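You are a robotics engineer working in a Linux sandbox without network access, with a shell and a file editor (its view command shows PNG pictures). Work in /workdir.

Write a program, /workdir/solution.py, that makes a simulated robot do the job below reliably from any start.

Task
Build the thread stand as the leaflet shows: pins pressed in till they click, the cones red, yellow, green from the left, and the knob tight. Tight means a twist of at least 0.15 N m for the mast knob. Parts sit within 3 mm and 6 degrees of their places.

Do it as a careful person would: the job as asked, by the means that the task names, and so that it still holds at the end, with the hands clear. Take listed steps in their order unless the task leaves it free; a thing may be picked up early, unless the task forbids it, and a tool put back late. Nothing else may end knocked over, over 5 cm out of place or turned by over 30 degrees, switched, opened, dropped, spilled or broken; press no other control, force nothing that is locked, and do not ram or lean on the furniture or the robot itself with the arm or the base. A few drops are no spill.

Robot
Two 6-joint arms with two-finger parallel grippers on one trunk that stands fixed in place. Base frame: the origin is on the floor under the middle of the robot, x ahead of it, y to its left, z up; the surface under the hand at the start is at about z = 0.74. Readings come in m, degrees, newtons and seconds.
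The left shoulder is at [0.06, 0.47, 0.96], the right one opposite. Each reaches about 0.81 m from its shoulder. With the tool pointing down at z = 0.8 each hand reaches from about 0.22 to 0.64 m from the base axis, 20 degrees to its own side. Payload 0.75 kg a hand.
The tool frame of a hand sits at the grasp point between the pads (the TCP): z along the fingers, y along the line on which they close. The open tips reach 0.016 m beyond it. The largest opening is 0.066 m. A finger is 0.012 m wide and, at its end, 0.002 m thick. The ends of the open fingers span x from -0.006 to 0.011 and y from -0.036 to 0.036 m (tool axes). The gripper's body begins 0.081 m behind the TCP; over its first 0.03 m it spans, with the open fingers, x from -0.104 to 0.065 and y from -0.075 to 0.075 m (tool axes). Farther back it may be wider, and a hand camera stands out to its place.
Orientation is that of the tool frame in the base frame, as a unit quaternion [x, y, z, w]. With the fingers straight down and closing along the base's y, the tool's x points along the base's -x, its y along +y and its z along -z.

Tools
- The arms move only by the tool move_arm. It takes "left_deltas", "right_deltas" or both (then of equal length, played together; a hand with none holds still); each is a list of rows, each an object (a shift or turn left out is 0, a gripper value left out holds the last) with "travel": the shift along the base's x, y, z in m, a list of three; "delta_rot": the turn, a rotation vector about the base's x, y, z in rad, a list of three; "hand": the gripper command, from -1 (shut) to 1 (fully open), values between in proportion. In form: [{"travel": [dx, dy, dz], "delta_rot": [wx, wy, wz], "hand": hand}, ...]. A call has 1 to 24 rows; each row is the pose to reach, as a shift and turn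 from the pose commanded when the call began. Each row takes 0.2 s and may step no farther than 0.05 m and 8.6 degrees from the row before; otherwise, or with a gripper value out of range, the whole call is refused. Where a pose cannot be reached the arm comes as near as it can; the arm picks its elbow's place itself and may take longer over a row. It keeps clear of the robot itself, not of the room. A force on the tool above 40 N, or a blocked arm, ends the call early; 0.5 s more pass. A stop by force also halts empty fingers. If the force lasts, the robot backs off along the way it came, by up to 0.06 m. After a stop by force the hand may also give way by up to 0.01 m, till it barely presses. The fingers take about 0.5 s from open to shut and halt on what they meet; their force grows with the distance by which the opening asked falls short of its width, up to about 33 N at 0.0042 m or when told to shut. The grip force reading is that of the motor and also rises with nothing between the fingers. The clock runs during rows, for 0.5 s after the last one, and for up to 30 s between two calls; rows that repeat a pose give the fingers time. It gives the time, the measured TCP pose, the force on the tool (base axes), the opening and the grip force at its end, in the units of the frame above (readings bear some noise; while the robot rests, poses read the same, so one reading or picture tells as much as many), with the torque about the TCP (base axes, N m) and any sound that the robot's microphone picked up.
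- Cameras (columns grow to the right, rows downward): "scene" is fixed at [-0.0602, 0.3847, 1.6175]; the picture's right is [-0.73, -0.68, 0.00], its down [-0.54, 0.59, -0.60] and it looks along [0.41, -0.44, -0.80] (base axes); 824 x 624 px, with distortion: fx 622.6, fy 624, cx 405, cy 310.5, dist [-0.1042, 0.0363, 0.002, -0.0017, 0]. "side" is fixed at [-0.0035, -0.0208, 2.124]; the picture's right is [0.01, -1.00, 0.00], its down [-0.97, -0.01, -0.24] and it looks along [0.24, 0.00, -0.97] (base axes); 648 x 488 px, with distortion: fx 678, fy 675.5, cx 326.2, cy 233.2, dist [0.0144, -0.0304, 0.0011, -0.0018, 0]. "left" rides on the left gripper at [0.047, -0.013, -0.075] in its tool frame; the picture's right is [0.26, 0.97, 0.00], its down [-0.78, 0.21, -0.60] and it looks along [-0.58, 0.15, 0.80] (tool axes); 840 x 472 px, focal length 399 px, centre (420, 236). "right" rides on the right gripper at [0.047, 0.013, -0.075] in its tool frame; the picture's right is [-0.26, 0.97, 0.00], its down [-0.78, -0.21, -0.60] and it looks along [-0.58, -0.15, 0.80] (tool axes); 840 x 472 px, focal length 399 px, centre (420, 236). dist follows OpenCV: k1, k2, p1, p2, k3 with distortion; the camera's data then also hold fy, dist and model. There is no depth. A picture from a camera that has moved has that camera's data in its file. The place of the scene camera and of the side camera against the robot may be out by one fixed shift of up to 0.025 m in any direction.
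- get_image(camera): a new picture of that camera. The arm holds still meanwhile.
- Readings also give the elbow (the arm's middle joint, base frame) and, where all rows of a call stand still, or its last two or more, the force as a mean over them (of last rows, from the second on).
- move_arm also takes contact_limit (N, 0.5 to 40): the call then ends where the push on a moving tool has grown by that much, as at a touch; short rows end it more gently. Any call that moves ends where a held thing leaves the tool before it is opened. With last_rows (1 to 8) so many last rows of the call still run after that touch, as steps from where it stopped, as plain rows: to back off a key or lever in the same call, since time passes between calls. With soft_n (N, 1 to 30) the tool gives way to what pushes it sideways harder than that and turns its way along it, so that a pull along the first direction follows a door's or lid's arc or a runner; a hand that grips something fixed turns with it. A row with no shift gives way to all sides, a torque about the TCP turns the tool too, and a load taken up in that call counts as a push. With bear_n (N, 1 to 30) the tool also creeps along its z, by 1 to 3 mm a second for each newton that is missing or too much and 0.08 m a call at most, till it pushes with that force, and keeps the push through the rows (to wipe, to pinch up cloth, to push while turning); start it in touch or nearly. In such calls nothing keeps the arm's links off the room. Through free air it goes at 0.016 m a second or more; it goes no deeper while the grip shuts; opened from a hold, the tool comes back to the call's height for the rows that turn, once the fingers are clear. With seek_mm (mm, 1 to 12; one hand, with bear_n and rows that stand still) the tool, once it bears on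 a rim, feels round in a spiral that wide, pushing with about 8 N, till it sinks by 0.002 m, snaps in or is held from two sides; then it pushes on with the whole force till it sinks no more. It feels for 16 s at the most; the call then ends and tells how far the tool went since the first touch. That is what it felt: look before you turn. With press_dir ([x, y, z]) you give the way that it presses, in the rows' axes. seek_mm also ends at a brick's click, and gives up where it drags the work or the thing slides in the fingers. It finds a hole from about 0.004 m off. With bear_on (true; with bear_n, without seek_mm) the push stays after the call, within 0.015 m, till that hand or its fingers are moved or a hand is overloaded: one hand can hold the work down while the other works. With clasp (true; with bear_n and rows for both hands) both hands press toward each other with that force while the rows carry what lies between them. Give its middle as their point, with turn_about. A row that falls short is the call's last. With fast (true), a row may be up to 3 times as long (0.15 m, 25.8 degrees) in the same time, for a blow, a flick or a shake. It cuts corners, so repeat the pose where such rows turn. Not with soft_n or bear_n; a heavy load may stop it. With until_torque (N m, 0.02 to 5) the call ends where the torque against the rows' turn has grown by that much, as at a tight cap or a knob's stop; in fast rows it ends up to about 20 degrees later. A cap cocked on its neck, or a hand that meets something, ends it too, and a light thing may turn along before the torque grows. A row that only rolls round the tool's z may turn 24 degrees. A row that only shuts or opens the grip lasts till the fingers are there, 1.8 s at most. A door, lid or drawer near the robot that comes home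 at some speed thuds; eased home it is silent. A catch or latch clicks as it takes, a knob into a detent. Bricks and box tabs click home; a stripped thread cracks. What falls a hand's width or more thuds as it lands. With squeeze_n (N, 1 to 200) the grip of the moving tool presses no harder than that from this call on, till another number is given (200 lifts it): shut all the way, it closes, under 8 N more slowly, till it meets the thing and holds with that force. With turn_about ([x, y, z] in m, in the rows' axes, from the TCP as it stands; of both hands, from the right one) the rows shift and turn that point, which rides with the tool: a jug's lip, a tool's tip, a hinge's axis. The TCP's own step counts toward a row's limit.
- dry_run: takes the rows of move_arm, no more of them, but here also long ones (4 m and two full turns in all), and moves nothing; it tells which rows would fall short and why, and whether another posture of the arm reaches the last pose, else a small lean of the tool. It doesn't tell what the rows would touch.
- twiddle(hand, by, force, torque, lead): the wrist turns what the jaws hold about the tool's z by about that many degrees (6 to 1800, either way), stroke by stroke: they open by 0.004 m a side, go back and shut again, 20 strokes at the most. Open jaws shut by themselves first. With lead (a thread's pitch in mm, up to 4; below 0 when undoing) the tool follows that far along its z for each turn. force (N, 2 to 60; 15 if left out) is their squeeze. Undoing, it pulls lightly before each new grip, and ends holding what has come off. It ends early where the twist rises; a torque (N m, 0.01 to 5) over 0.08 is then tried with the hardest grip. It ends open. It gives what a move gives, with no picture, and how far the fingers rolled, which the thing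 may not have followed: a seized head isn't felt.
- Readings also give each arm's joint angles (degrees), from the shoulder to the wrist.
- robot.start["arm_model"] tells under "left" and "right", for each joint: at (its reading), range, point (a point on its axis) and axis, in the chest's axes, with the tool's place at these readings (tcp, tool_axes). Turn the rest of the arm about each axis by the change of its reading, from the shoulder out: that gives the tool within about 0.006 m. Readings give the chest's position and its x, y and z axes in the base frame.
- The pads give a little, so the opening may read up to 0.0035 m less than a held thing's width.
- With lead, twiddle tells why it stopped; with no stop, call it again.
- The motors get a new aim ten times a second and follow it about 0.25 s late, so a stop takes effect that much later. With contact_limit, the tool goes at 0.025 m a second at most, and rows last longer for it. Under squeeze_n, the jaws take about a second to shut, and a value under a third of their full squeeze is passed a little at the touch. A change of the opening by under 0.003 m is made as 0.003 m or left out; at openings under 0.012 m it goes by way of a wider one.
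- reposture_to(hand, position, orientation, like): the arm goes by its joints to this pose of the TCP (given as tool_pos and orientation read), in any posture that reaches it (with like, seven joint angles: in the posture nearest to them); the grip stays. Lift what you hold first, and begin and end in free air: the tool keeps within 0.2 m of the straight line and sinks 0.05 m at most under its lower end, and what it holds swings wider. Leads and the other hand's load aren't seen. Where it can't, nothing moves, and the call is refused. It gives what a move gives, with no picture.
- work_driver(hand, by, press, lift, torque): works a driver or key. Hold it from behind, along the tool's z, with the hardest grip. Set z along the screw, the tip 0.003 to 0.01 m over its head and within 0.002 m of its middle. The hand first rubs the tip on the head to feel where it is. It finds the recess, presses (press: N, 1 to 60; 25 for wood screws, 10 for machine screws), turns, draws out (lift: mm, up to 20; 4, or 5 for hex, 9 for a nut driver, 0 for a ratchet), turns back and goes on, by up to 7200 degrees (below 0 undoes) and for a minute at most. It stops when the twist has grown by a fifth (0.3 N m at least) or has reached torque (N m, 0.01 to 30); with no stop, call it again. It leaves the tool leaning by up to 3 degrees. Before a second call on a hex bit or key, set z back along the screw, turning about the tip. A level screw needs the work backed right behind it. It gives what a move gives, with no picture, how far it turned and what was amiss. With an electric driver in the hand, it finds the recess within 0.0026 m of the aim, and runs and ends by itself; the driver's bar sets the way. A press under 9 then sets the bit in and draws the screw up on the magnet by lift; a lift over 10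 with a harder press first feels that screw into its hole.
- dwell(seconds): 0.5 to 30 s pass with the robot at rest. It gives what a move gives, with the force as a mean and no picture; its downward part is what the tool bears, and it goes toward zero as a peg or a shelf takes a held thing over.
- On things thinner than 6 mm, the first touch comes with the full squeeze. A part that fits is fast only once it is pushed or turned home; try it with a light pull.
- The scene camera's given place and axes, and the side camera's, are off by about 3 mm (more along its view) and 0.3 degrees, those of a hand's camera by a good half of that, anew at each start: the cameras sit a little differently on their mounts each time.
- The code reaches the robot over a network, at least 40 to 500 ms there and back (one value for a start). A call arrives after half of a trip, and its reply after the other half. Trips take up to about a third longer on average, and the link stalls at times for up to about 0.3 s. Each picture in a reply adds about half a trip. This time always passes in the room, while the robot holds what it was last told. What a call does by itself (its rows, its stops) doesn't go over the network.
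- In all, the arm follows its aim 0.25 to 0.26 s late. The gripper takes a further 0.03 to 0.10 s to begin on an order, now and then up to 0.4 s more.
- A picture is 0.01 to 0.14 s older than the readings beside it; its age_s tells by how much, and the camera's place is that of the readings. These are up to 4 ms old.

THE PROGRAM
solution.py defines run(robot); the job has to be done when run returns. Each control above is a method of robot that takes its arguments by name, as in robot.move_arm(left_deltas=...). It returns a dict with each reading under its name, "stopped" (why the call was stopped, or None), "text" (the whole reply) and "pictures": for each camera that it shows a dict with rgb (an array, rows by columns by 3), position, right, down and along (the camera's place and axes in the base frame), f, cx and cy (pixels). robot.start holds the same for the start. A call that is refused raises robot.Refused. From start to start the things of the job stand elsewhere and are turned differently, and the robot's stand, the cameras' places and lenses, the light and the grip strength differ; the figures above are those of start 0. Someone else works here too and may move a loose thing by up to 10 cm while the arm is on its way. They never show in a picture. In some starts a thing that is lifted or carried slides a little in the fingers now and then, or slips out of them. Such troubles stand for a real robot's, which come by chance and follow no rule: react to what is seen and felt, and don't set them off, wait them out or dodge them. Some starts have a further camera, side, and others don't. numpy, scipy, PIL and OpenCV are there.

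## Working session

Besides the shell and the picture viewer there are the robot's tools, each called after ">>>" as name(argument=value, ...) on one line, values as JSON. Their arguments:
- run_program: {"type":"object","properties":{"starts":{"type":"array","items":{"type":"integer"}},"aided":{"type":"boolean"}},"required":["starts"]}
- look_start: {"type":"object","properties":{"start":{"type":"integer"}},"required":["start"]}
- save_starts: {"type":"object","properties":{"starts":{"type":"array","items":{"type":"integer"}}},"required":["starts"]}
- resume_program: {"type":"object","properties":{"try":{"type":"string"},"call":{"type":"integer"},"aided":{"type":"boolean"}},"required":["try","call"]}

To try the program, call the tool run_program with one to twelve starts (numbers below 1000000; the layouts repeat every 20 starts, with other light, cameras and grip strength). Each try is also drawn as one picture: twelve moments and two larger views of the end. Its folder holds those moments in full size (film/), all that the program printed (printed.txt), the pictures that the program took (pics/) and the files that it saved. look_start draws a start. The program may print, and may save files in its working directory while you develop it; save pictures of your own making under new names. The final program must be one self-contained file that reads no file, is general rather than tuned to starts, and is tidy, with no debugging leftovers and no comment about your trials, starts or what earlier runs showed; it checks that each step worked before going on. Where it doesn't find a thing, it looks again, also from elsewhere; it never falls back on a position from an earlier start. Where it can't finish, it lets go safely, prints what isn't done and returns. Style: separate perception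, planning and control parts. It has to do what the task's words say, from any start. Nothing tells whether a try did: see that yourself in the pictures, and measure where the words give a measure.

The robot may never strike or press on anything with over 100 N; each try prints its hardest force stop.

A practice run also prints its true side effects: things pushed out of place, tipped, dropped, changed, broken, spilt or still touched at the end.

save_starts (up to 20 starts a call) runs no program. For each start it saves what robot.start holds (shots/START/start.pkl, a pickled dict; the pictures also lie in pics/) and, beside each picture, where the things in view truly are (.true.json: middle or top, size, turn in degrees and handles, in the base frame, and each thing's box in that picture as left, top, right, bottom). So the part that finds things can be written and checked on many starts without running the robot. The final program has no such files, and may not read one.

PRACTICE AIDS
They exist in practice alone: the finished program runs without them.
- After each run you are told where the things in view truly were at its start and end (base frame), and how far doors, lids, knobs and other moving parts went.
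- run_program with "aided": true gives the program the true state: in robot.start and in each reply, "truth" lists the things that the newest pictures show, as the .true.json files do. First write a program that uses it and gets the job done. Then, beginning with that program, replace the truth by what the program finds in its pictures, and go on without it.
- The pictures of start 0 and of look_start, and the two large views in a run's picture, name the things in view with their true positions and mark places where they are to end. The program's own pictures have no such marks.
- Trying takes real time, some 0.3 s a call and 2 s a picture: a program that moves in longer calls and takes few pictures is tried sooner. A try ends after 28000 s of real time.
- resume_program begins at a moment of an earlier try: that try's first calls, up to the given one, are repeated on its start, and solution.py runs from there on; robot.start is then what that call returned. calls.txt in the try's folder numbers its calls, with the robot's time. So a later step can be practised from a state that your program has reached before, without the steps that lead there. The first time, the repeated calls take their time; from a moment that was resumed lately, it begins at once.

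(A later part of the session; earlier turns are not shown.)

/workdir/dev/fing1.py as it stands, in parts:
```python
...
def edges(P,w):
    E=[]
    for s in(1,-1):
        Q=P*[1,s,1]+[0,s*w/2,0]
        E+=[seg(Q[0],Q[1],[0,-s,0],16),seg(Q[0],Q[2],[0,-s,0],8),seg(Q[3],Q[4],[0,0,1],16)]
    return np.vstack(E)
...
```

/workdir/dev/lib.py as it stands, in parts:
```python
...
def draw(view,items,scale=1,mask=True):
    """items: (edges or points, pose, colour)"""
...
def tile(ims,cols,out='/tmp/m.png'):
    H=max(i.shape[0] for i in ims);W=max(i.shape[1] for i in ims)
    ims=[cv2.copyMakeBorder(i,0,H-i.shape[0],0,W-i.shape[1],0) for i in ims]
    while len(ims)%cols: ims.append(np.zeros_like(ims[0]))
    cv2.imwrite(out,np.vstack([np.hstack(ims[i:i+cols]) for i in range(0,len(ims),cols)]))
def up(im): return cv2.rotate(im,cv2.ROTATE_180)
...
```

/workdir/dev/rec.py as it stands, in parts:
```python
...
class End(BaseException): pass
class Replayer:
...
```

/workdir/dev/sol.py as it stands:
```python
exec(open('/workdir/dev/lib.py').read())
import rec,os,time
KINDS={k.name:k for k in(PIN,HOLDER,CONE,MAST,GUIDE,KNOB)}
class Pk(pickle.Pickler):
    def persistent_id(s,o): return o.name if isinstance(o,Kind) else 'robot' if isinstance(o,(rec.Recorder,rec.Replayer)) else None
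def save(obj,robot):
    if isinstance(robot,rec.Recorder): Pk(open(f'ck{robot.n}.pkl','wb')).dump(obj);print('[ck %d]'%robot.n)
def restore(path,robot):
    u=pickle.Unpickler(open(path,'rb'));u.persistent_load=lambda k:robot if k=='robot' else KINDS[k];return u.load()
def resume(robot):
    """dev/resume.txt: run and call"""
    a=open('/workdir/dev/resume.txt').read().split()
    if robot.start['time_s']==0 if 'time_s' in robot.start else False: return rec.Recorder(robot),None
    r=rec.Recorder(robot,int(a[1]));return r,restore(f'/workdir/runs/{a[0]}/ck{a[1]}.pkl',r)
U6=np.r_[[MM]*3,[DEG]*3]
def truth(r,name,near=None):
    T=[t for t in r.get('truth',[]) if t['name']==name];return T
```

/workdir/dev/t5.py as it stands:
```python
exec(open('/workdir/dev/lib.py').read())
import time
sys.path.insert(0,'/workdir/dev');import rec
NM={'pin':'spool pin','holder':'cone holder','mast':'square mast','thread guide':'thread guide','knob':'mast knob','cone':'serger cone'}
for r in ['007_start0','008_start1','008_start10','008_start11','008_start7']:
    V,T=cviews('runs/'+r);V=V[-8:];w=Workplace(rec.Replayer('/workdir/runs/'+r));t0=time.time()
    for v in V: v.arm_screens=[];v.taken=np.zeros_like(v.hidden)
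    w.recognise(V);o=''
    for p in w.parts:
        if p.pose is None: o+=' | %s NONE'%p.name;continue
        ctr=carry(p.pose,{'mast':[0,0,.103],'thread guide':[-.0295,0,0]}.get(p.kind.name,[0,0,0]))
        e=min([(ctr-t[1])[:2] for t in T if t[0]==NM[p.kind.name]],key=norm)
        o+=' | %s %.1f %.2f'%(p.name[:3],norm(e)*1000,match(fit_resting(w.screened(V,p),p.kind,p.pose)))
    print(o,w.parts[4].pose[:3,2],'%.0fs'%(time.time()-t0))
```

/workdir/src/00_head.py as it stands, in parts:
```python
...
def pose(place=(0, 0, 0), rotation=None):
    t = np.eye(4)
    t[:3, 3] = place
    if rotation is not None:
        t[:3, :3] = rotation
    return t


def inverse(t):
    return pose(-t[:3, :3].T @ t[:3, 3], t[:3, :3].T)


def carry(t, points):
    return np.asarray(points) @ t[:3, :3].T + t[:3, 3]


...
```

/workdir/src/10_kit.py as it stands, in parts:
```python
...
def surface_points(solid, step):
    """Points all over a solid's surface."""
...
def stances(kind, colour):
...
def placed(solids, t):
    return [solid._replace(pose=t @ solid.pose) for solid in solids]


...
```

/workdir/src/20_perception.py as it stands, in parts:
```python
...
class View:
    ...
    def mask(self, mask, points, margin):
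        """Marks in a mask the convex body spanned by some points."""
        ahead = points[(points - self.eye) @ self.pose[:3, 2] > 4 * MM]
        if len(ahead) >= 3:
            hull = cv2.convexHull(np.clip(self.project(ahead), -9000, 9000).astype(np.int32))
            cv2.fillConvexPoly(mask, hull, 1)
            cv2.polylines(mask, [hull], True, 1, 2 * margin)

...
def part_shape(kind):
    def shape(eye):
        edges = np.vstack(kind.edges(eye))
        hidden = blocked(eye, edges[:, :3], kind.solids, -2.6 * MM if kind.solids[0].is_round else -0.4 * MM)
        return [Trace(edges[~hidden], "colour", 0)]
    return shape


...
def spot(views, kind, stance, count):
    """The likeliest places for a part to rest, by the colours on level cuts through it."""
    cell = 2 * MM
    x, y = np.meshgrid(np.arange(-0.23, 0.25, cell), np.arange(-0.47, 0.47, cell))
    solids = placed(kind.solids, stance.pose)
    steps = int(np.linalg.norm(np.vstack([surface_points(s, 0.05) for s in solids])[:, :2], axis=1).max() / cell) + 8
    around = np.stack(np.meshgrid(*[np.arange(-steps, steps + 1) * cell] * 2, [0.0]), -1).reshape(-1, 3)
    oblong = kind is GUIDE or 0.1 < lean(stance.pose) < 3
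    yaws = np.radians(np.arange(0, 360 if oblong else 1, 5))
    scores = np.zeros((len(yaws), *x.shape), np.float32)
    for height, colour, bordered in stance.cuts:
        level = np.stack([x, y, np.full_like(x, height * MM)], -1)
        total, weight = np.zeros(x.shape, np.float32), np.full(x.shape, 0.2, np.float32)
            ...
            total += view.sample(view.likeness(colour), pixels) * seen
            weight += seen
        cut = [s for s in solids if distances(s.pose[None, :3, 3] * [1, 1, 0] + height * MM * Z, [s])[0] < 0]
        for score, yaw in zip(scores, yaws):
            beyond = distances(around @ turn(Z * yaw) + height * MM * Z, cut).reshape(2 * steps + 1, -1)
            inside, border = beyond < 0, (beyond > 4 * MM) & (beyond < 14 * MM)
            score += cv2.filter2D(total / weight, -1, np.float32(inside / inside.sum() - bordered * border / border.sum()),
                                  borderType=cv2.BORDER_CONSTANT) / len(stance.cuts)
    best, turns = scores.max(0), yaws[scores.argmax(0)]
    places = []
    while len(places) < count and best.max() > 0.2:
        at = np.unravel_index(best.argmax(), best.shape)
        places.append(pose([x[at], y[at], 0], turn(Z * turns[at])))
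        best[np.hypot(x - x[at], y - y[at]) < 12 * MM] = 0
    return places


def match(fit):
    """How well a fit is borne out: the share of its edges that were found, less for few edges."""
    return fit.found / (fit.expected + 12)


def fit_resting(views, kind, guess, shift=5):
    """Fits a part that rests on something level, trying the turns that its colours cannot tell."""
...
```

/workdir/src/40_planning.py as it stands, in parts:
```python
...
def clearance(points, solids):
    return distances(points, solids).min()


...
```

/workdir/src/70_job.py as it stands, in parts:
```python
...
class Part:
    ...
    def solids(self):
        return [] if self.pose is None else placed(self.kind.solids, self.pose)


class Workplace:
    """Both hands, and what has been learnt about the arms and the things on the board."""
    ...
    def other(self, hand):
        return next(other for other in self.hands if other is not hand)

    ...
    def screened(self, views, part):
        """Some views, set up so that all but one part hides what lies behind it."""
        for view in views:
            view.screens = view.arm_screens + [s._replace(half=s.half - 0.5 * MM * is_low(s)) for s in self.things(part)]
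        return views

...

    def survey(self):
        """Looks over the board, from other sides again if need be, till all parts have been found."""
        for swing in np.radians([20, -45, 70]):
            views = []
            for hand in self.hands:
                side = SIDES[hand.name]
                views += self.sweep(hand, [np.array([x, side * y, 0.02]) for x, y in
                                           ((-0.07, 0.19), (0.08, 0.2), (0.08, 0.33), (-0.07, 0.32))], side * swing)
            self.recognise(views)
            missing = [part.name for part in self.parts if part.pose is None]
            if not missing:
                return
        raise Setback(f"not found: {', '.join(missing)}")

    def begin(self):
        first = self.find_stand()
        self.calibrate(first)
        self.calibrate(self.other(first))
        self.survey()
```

>>> run_program(starts=[0], aided=true)

```text
start 0: the program crashed; ended at 193 s after 81 calls; force stops 0; side effects: none; picture: runs/009_start0/film.png
truly, at the start (base frame, m): cone holder middle [0.345, -0.22, 0.764], turned -90.0 degrees; serger cone middle [0.412, 0.172, 0.801], turned -51.0 degrees; cone holder middle [0.383, -0.287, 0.764], turned 86.0 degrees; serger cone middle [0.518, 0.277, 0.801], turned 43.0 degrees; cone holder middle [0.345, -0.36, 0.764], turned -90.0 degrees; serger cone middle [0.29, 0.2, 0.801], turned -90.0 degrees; square mast middle [0.43, -0.288, 0.766], turned 2.0 degrees; thread guide middle [0.509, -0.285, 0.763], turned 90.0 degrees; spool pin middle [0.27, -0.22, 0.795], turned -90.0 degrees; spool pin middle [0.27, -0.28, 0.795], turned -90.0 degrees; spool pin middle [0.27, -0.34, 0.795], turned -90.0 degrees; mast knob middle [0.262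, 0.267, 0.757], turned 21.0 degrees; stand base middle [0.372, -0.02, 0.772], turned -90.0 degrees; cone stand board middle [0.38, -0.02, 0.751], turned -90.0 degrees; thread stand leaflet middle [0.625, -0.02, 0.883], turned -90.0 degrees
truly, at the end (base frame, m): cone holder middle [0.345, -0.22, 0.764], turned -90.0 degrees; serger cone middle [0.412, 0.172, 0.801], turned -51.0 degrees; cone holder middle [0.383, -0.287, 0.764], turned 86.0 degrees; serger cone middle [0.518, 0.277, 0.801], turned 43.0 degrees; cone holder middle [0.345, -0.36, 0.764], turned -90.0 degrees; serger cone middle [0.29, 0.2, 0.801], turned -90.0 degrees; square mast middle [0.43, -0.288, 0.766], turned 2.0 degrees; thread guide middle [0.509, -0.285, 0.763], turned 90.0 degrees; spool pin middle [0.27, -0.22, 0.795], turned -90.0 degrees; spool pin middle [0.27, -0.28, 0.795], turned -90.0 degrees; spool pin middle [0.27, -0.34, 0.795], turned -90.0 degrees; mast knob middle [0.262, 0.267, 0.757], turned 21.0 degrees; orange t-shirt middle [0.371, 0.526, 0.777], its own corners (two of the hem, then the upper outer ends) [[0.375, 0.447, 0.746], [0.367, 0.519, 0.746], [0.469, 0.575, 0.746], [0.294, 0.471, 0.746]], the middle of its top edge [0.394, 0.61, 0.75], 20% lying open; dryer basket middle [0.38, 0.523, 0.785], turned 0.0 degrees; cone stand board middle [0.38, -0.02, 0.751], turned -90.0 degrees; stand base middle [0.372, -0.02, 0.772], turned -90.0 degrees
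Traceback (most recent call last):
  File "<string>", line 5, in run
  File "/workdir/src/70_job.py", line 178, in begin
    self.survey()
    ~~~~~~~~~~~^^
  File "/workdir/src/70_job.py", line 172, in survey
    raise Setback(f"not found: {', '.join(missing)}")
sol.Setback: not found: pin
```

```bash
cd /workdir; cat > dev/rp2.py <<'E'
import sys;sys.path.insert(0,'/workdir/dev')
import sol
from sol import *
R=rec.Replayer(sys.argv[1]);w=Workplace(R);_r=Workplace.recognise;VV=[]
def recognise(s,views):
    _r(s,views);VV.append(views);print([(p.name[:3],None if p.pose is None else np.round(p.place*1000)) for p in s.parts if p.kind is PIN])
    st=stances(PIN,'grey')[0]
    for pl in spot(views,PIN,st,6):
        f=fit_resting(s.screened(views,None),PIN,pl@st.pose);print(pl[:2,3]*1000,f.found,f.expected,f.pose[:3,3]*1000)
    ims=[]
    for v in views[4:]:
        v.hidden=v.hidden|v.taken;ims.append(up(draw(v,[(part_shape(PIN)(v.eye-np.array([-.102,y,.003]))[0].edges[:16],pose([-.102,y,.0033]),(0,0,255)) for y in(-.2,-.26,-.32)])))
    tile(ims,2);raise rec.End()
Workplace.recognise=recognise
try: w.begin()
except rec.End as e: print(e)
E
python3 dev/rp2.py runs/009_start0
```

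```text
[('pin', array([-102., -201.,    4.])), ('pin', None), ('pin', None)]
[-198.  -74.] 3 26 [-198.53  -76.57    3.29]
[-200.  -42.] 21 50 [-200.7   -39.6     3.25]
[-198.  128.] 3 28 [-198.78  128.87    3.3 ]
[-200.  -62.] 17 32 [-200.78  -58.1     3.32]
[-198. -296.] 9 31 [-198.06 -296.06    3.3 ]
[-228.  234.] 0 63 [-228.   234.     3.3]
```

View /tmp/m.png

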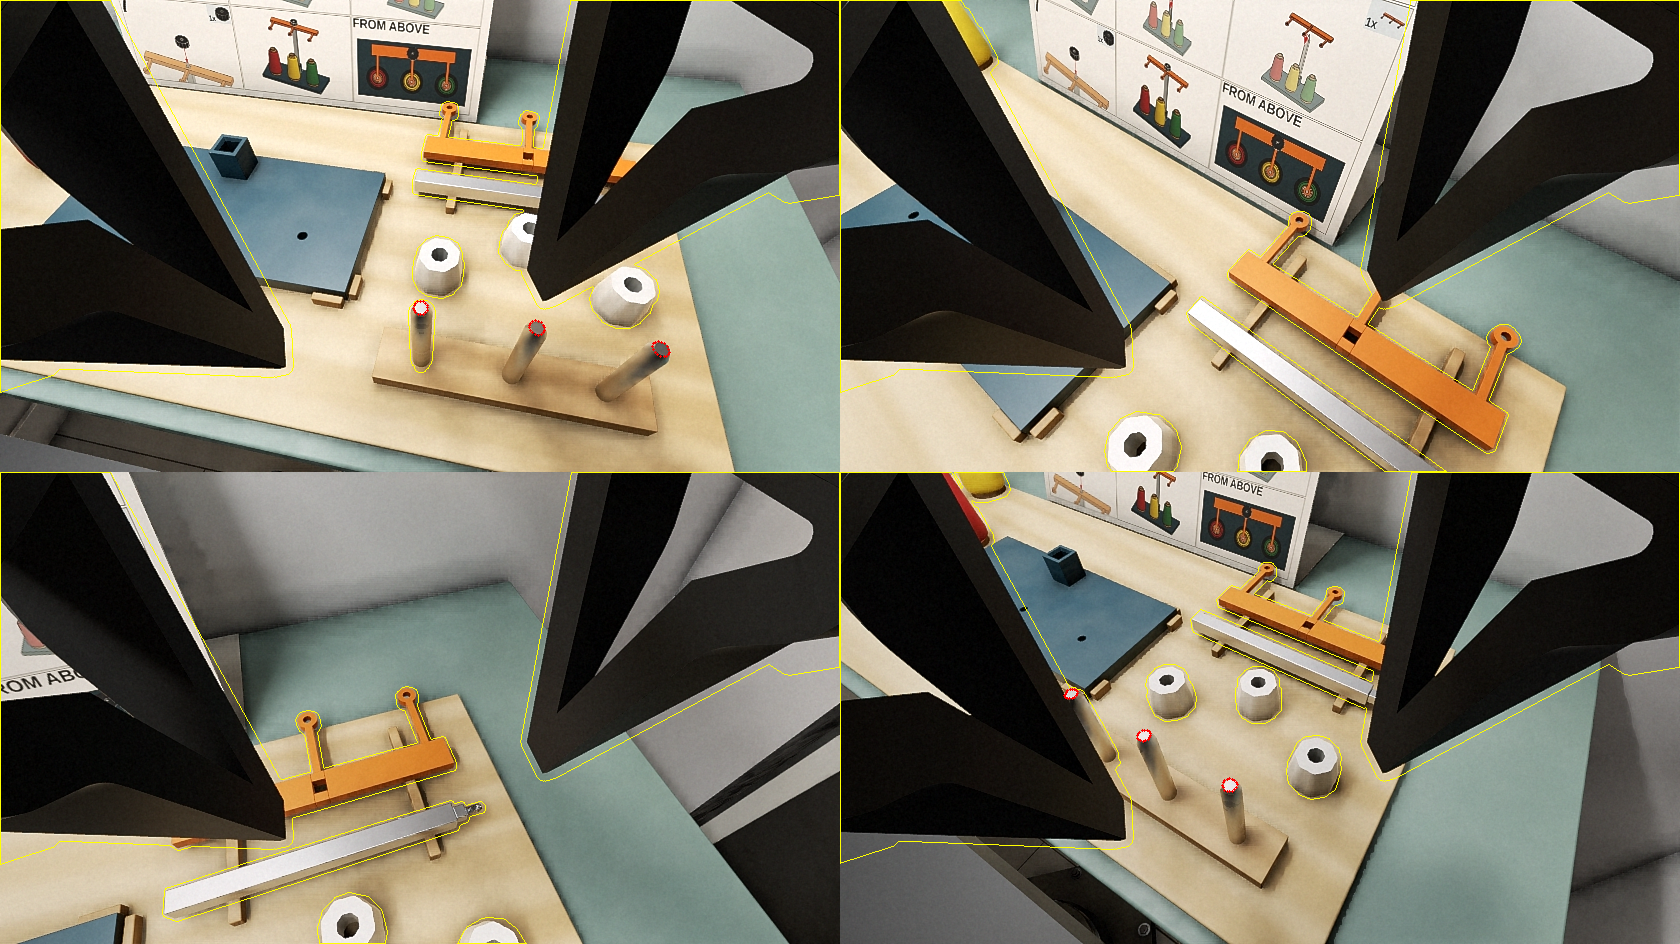

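```bash
cd /workdir; python3 - <<'E'
s=open('/workdir/src/20_perception.py').read()
s=s.replace('''    best, turns = scores.max(0), yaws[scores.argmax(0)]
''','''    on_board = (np.abs(np.dstack([x, y]) - BOARD_MIDDLE[:2]) < BOARD_HALF).all(2)
    best, turns = scores.max(0) * on_board, yaws[scores.argmax(0)]
''').replace("np.arange(-0.23, 0.25, cell), np.arange(-0.47, 0.47, cell))\n    solids","np.arange(-0.19, 0.23, cell), np.arange(-0.44, 0.44, cell))\n    solids")
open('/workdir/src/20_perception.py','w').write(s)
s=open('/workdir/src/70_job.py').read()
a=s.index('    def recognise');b=s.index('    def survey')
s=s[:a]+'''    def identify(self, views, part):
        """The fit and stance of a part among the things in some views that are not accounted for."""
        others = [s for other in self.parts if other is not part for s in other.solids]
        best = None
        for stance in stances(part.kind, part.colour):
            for place in spot(views, part.kind, stance, 6):
                fit = fit_resting(self.screened(views, part), part.kind, place @ stance.pose)
                free = clearance(carry(fit.pose, surface_points(part.kind.solids[0], 10 * MM)), others) > -2 * MM
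                if free and match(fit) > (match(best[0]) if best else 0.5):
                    best = fit, stance
                    if match(fit) > 0.7:
                        return best
        return best

    def recognise(self, views):
        """Finds in some views the parts whose places are not known."""
        for part in sorted(self.parts, key=lambda part: part.pose is None):
            found = self.identify(views, part) if part.pose is None else None
            if found:
                fit, stance = found
                part.pose = fit.pose
                self.supports += placed(stance.supports, fit.pose @ inverse(stance.pose))
            for view in views:
                for solid in part.solids:
                    view.mask(view.taken, surface_points(solid, 50 * MM), 2)

'''+s[b:]
open('/workdir/src/70_job.py','w').write(s)
E
python3 dev/t5.py
```

```text
 | red 0.6 0.94 | yel 0.8 0.93 | gre 0.5 0.95 | thr 0.4 0.93 | mas 0.8 0.81 | hol 0.3 0.83 | hol 0.2 0.85 | hol 0.4 0.79 | kno 0.4 0.83 | pin 0.6 0.85 | pin 0.3 0.74 | pin 0.4 0.85 [-0. -1.  0.] 16s
 | red 0.3 0.96 | yel 0.0 0.92 | gre 0.3 0.91 | thr 0.4 0.89 | mas 1.0 0.86 | hol 0.5 0.81 | hol 0.4 0.85 | hol 0.2 0.81 | kno 0.4 0.83 | pin 0.1 0.80 | pin 0.4 0.81 | pin 0.4 0.87 [ 0. -1. -0.] 17s
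 | red 0.6 0.95 | yel 0.7 0.92 | gre 0.3 0.91 | thr 0.6 0.88 | mas 0.9 0.83 | hol 0.2 0.88 | hol 0.4 0.89 | hol 0.3 0.79 | kno 0.4 0.86 | pin 0.7 0.79 | pin 0.3 0.80 | pin 0.3 0.70 [ 0. -1. -0.] 19s
 | red 0.4 0.96 | yel 0.6 0.95 | gre 0.2 0.92 | thr 0.4 0.87 | mas 0.8 0.80 | hol 0.3 0.86 | hol 0.3 0.85 | hol 0.5 0.80 | kno 0.4 0.80 | pin 0.2 0.83 | pin 0.4 0.84 | pin 0.4 0.86 [ 0. -1. -0.] 17s
 | red 0.4 0.96 | yel 0.6 0.94 | gre 0.4 0.94 | thr 0.6 0.86 | mas 0.9 0.83 | hol 0.4 0.87 | hol 0.1 0.84 | hol 0.5 0.73 | kno 0.3 0.84 | pin 0.3 0.80 | pin 0.3 0.79 | pin 0.4 0.72 [ 0. -1. -0.] 20s
```

>>> run_program(starts=[0], aided=true)

```text
start 0: the program ran to its end; ended at 125 s after 61 calls; force stops 0; side effects: cs pin1 is still touched; picture: runs/010_start0/film.png
truly, at the start (base frame, m): cone holder middle [0.345, -0.22, 0.764], turned -90.0 degrees; serger cone middle [0.412, 0.172, 0.801], turned -51.0 degrees; cone holder middle [0.383, -0.287, 0.764], turned 86.0 degrees; serger cone middle [0.518, 0.277, 0.801], turned 43.0 degrees; cone holder middle [0.345, -0.36, 0.764], turned -90.0 degrees; serger cone middle [0.29, 0.2, 0.801], turned -90.0 degrees; square mast middle [0.43, -0.288, 0.766], turned 2.0 degrees; thread guide middle [0.509, -0.285, 0.763], turned 90.0 degrees; spool pin middle [0.27, -0.22, 0.795], turned -90.0 degrees; spool pin middle [0.27, -0.28, 0.795], turned -90.0 degrees; spool pin middle [0.27, -0.34, 0.795], turned -90.0 degrees; mast knob middle [0.262, 0.267, 0.757], turned 21.0 degrees; stand base middle [0.372, -0.02, 0.772], turned -90.0 degrees; cone stand board middle [0.38, -0.02, 0.751], turned -90.0 degrees; thread stand leaflet middle [0.625, -0.02, 0.883], turned -90.0 degrees
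truly, at the end (base frame, m): cone holder middle [0.345, -0.22, 0.764], turned -90.0 degrees; serger cone middle [0.412, 0.172, 0.801], turned -51.0 degrees; cone holder middle [0.383, -0.287, 0.764], turned 86.0 degrees; serger cone middle [0.518, 0.277, 0.801], turned 43.0 degrees; cone holder middle [0.345, -0.36, 0.764], turned -90.0 degrees; serger cone middle [0.29, 0.2, 0.801], turned -90.0 degrees; square mast middle [0.43, -0.288, 0.766], turned -6.0 degrees; thread guide middle [0.509, -0.285, 0.763], turned 90.0 degrees; spool pin middle [0.27, -0.22, 0.795], turned -90.0 degrees; spool pin middle [0.355, -0.104, 0.818], turned -90.0 degrees; spool pin middle [0.27, -0.34, 0.795], turned -90.0 degrees; mast knob middle [0.262, 0.267, 0.757], turned 21.0 degrees; stand base middle [0.372, -0.02, 0.772], turned -90.0 degrees; cone stand board middle [0.38, -0.02, 0.751], turned -90.0 degrees; thread stand leaflet middle [0.625, -0.02, 0.883], turned -90.0 degrees
[ck 43]
0.009024729257547534 right 0.0 [-0.1  -0.26  0.  ] [ 39.63  10.26 133.28   2.89  38.76  -2.18] [49.21 35.73 87.59  3.02 59.06  7.21] 0.4767723083496094
pick pin right 0.76 [-0.11  0.14 -0.18]
   width 0.0106 hold err [-0.57  0.3   0.07 -0.39 -0.09 44.99]
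[ck 56]
0.5915492957746479 [ 1.37  0.26  0.09  0.77 -1.24  0.  ] [True, False]
[ck 61]
```

```bash
cd /workdir; ls -la . src dev runs | head -100; wc -l src/*.py dev/*.py
```

```text
.:
total 36
drwxr-xr-x  8 agent agent 4096 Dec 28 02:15 .
drwxr-xr-x 22 root  root  4096 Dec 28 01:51 ..
drwxr-xr-x  3 agent agent 4096 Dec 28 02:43 dev
drwxr-xr-x  2 agent agent 4096 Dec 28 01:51 pics
drwxr-xr-x 15 agent agent 4096 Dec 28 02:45 runs
drwxr-xr-x 42 agent agent 4096 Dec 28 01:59 shots
-rw-r--r--  1 agent agent   41 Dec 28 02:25 solution.py
drwxr-xr-x  2 agent agent 4096 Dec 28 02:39 src
drwxr-xr-x  3 agent agent 4096 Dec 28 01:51 start0

dev:
total 112
drwxr-xr-x 3 agent agent 4096 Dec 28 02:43 .
drwxr-xr-x 8 agent agent 4096 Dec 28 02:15 ..
drwxr-xr-x 2 agent agent 4096 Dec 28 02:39 __pycache__
-rw-r--r-- 1 agent agent 4331 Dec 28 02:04 ba0.py
-rw-r--r-- 1 agent agent 1745 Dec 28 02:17 cal1.py
-rw-r--r-- 1 agent agent 2164 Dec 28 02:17 cal2.py
-rw-r--r-- 1 agent agent 2442 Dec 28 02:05 err0.py
-rw-r--r-- 1 agent agent  981 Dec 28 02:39 exp.py
-rw-r--r-- 1 agent agent 1631 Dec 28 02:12 fing0.py
-rw-r--r-- 1 agent agent 4054 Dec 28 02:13 fing1.py
-rw-r--r-- 1 agent agent 1531 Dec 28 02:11 fr0.py
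-rw-r--r-- 1 agent agent 1896 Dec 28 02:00 kin0.py
-rw-r--r-- 1 agent agent 2221 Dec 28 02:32 lib.py
-rw-r--r-- 1 agent agent 1441 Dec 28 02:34 mkviews.py
-rwxr-xr-x 1 agent agent  788 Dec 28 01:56 mont.py
-rw-r--r-- 1 agent agent  879 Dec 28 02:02 ov0.py
-rw-r--r-- 1 agent agent 1591 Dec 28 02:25 rec.py
-rw-r--r-- 1 agent agent    4 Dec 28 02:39 resume.txt
-rw-r--r-- 1 agent agent  664 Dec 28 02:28 rp1.py
-rw-r--r-- 1 agent agent  817 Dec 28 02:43 rp2.py
-rw-r--r-- 1 agent agent  974 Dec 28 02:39 sol.py
-rw-r--r-- 1 agent agent  489 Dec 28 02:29 t1.py
-rw-r--r-- 1 agent agent 1200 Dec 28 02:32 t2.py
-rw-r--r-- 1 agent agent 1082 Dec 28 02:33 t3.py
-rw-r--r-- 1 agent agent  763 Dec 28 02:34 t4.py
-rw-r--r-- 1 agent agent  921 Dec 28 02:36 t5.py
-rw-r--r-- 1 agent agent 3985 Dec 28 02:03 vis0.py

runs:
total 60
drwxr-xr-x 15 agent agent 4096 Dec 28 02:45 .
drwxr-xr-x  8 agent agent 4096 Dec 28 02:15 ..
drwxr-xr-x  3 agent agent 4096 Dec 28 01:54 002_start2
drwxr-xr-x  4 agent agent 4096 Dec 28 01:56 003_start0
drwxr-xr-x  4 agent agent 4096 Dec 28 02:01 005_start0
drwxr-xr-x  4 agent agent 4096 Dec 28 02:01 005_start2
drwxr-xr-x  4 agent agent 4096 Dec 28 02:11 006_start0
drwxr-xr-x  4 agent agent 4096 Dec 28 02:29 007_start0
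drwxr-xr-x  4 agent agent 4096 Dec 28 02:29 008_start1
drwxr-xr-x  4 agent agent 4096 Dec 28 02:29 008_start10
drwxr-xr-x  4 agent agent 4096 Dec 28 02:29 008_start11
drwxr-xr-x  4 agent agent 4096 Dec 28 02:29 008_start2
drwxr-xr-x  4 agent agent 4096 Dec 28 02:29 008_start7
drwxr-xr-x  4 agent agent 4096 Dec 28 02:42 009_start0
drwxr-xr-x  4 agent agent 4096 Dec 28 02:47 010_start0

src:
total 92
drwxr-xr-x 2 agent agent  4096 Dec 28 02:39 .
drwxr-xr-x 8 agent agent  4096 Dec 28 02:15 ..
-rw-r--r-- 1 agent agent  3037 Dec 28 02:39 00_head.py
-rw-r--r-- 1 agent agent 13341 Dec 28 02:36 10_kit.py
-rw-r--r-- 1 agent agent 20188 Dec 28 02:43 20_perception.py
-rw-r--r-- 1 agent agent  7648 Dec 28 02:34 30_calibration.py
-rw-r--r-- 1 agent agent  9188 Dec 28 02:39 40_planning.py
-rw-r--r-- 1 agent agent  6862 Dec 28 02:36 50_control.py
-rw-r--r-- 1 agent agent  8792 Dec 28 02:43 70_job.py
-rw-r--r-- 1 agent agent  2931 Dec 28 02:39 80_steps.py
   113 src/00_head.py
   273 src/10_kit.py
   387 src/20_perception.py
   143 src/30_calibration.py
   194 src/40_planning.py
   139 src/50_control.py
   186 src/70_job.py
    56 src/80_steps.py
    70 dev/ba0.py
    23 dev/cal1.py
    29 dev/cal2.py
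    38 dev/err0.py
    15 dev/exp.py
    25 dev/fing0.py
    67 dev/fing1.py
    25 dev/fr0.py
    41 dev/kin0.py
    37 dev/lib.py
    19 dev/mkviews.py
    15 dev/mont.py
    16 dev/ov0.py
    37 dev/rec.py
    10 dev/rp1.py
    16 dev/rp2.py
    17 dev/sol.py
    10 dev/t1.py
    16 dev/t2.py
    15 dev/t3.py
    10 dev/t4.py
    14 dev/t5.py
    70 dev/vis0.py
  2126 total
```

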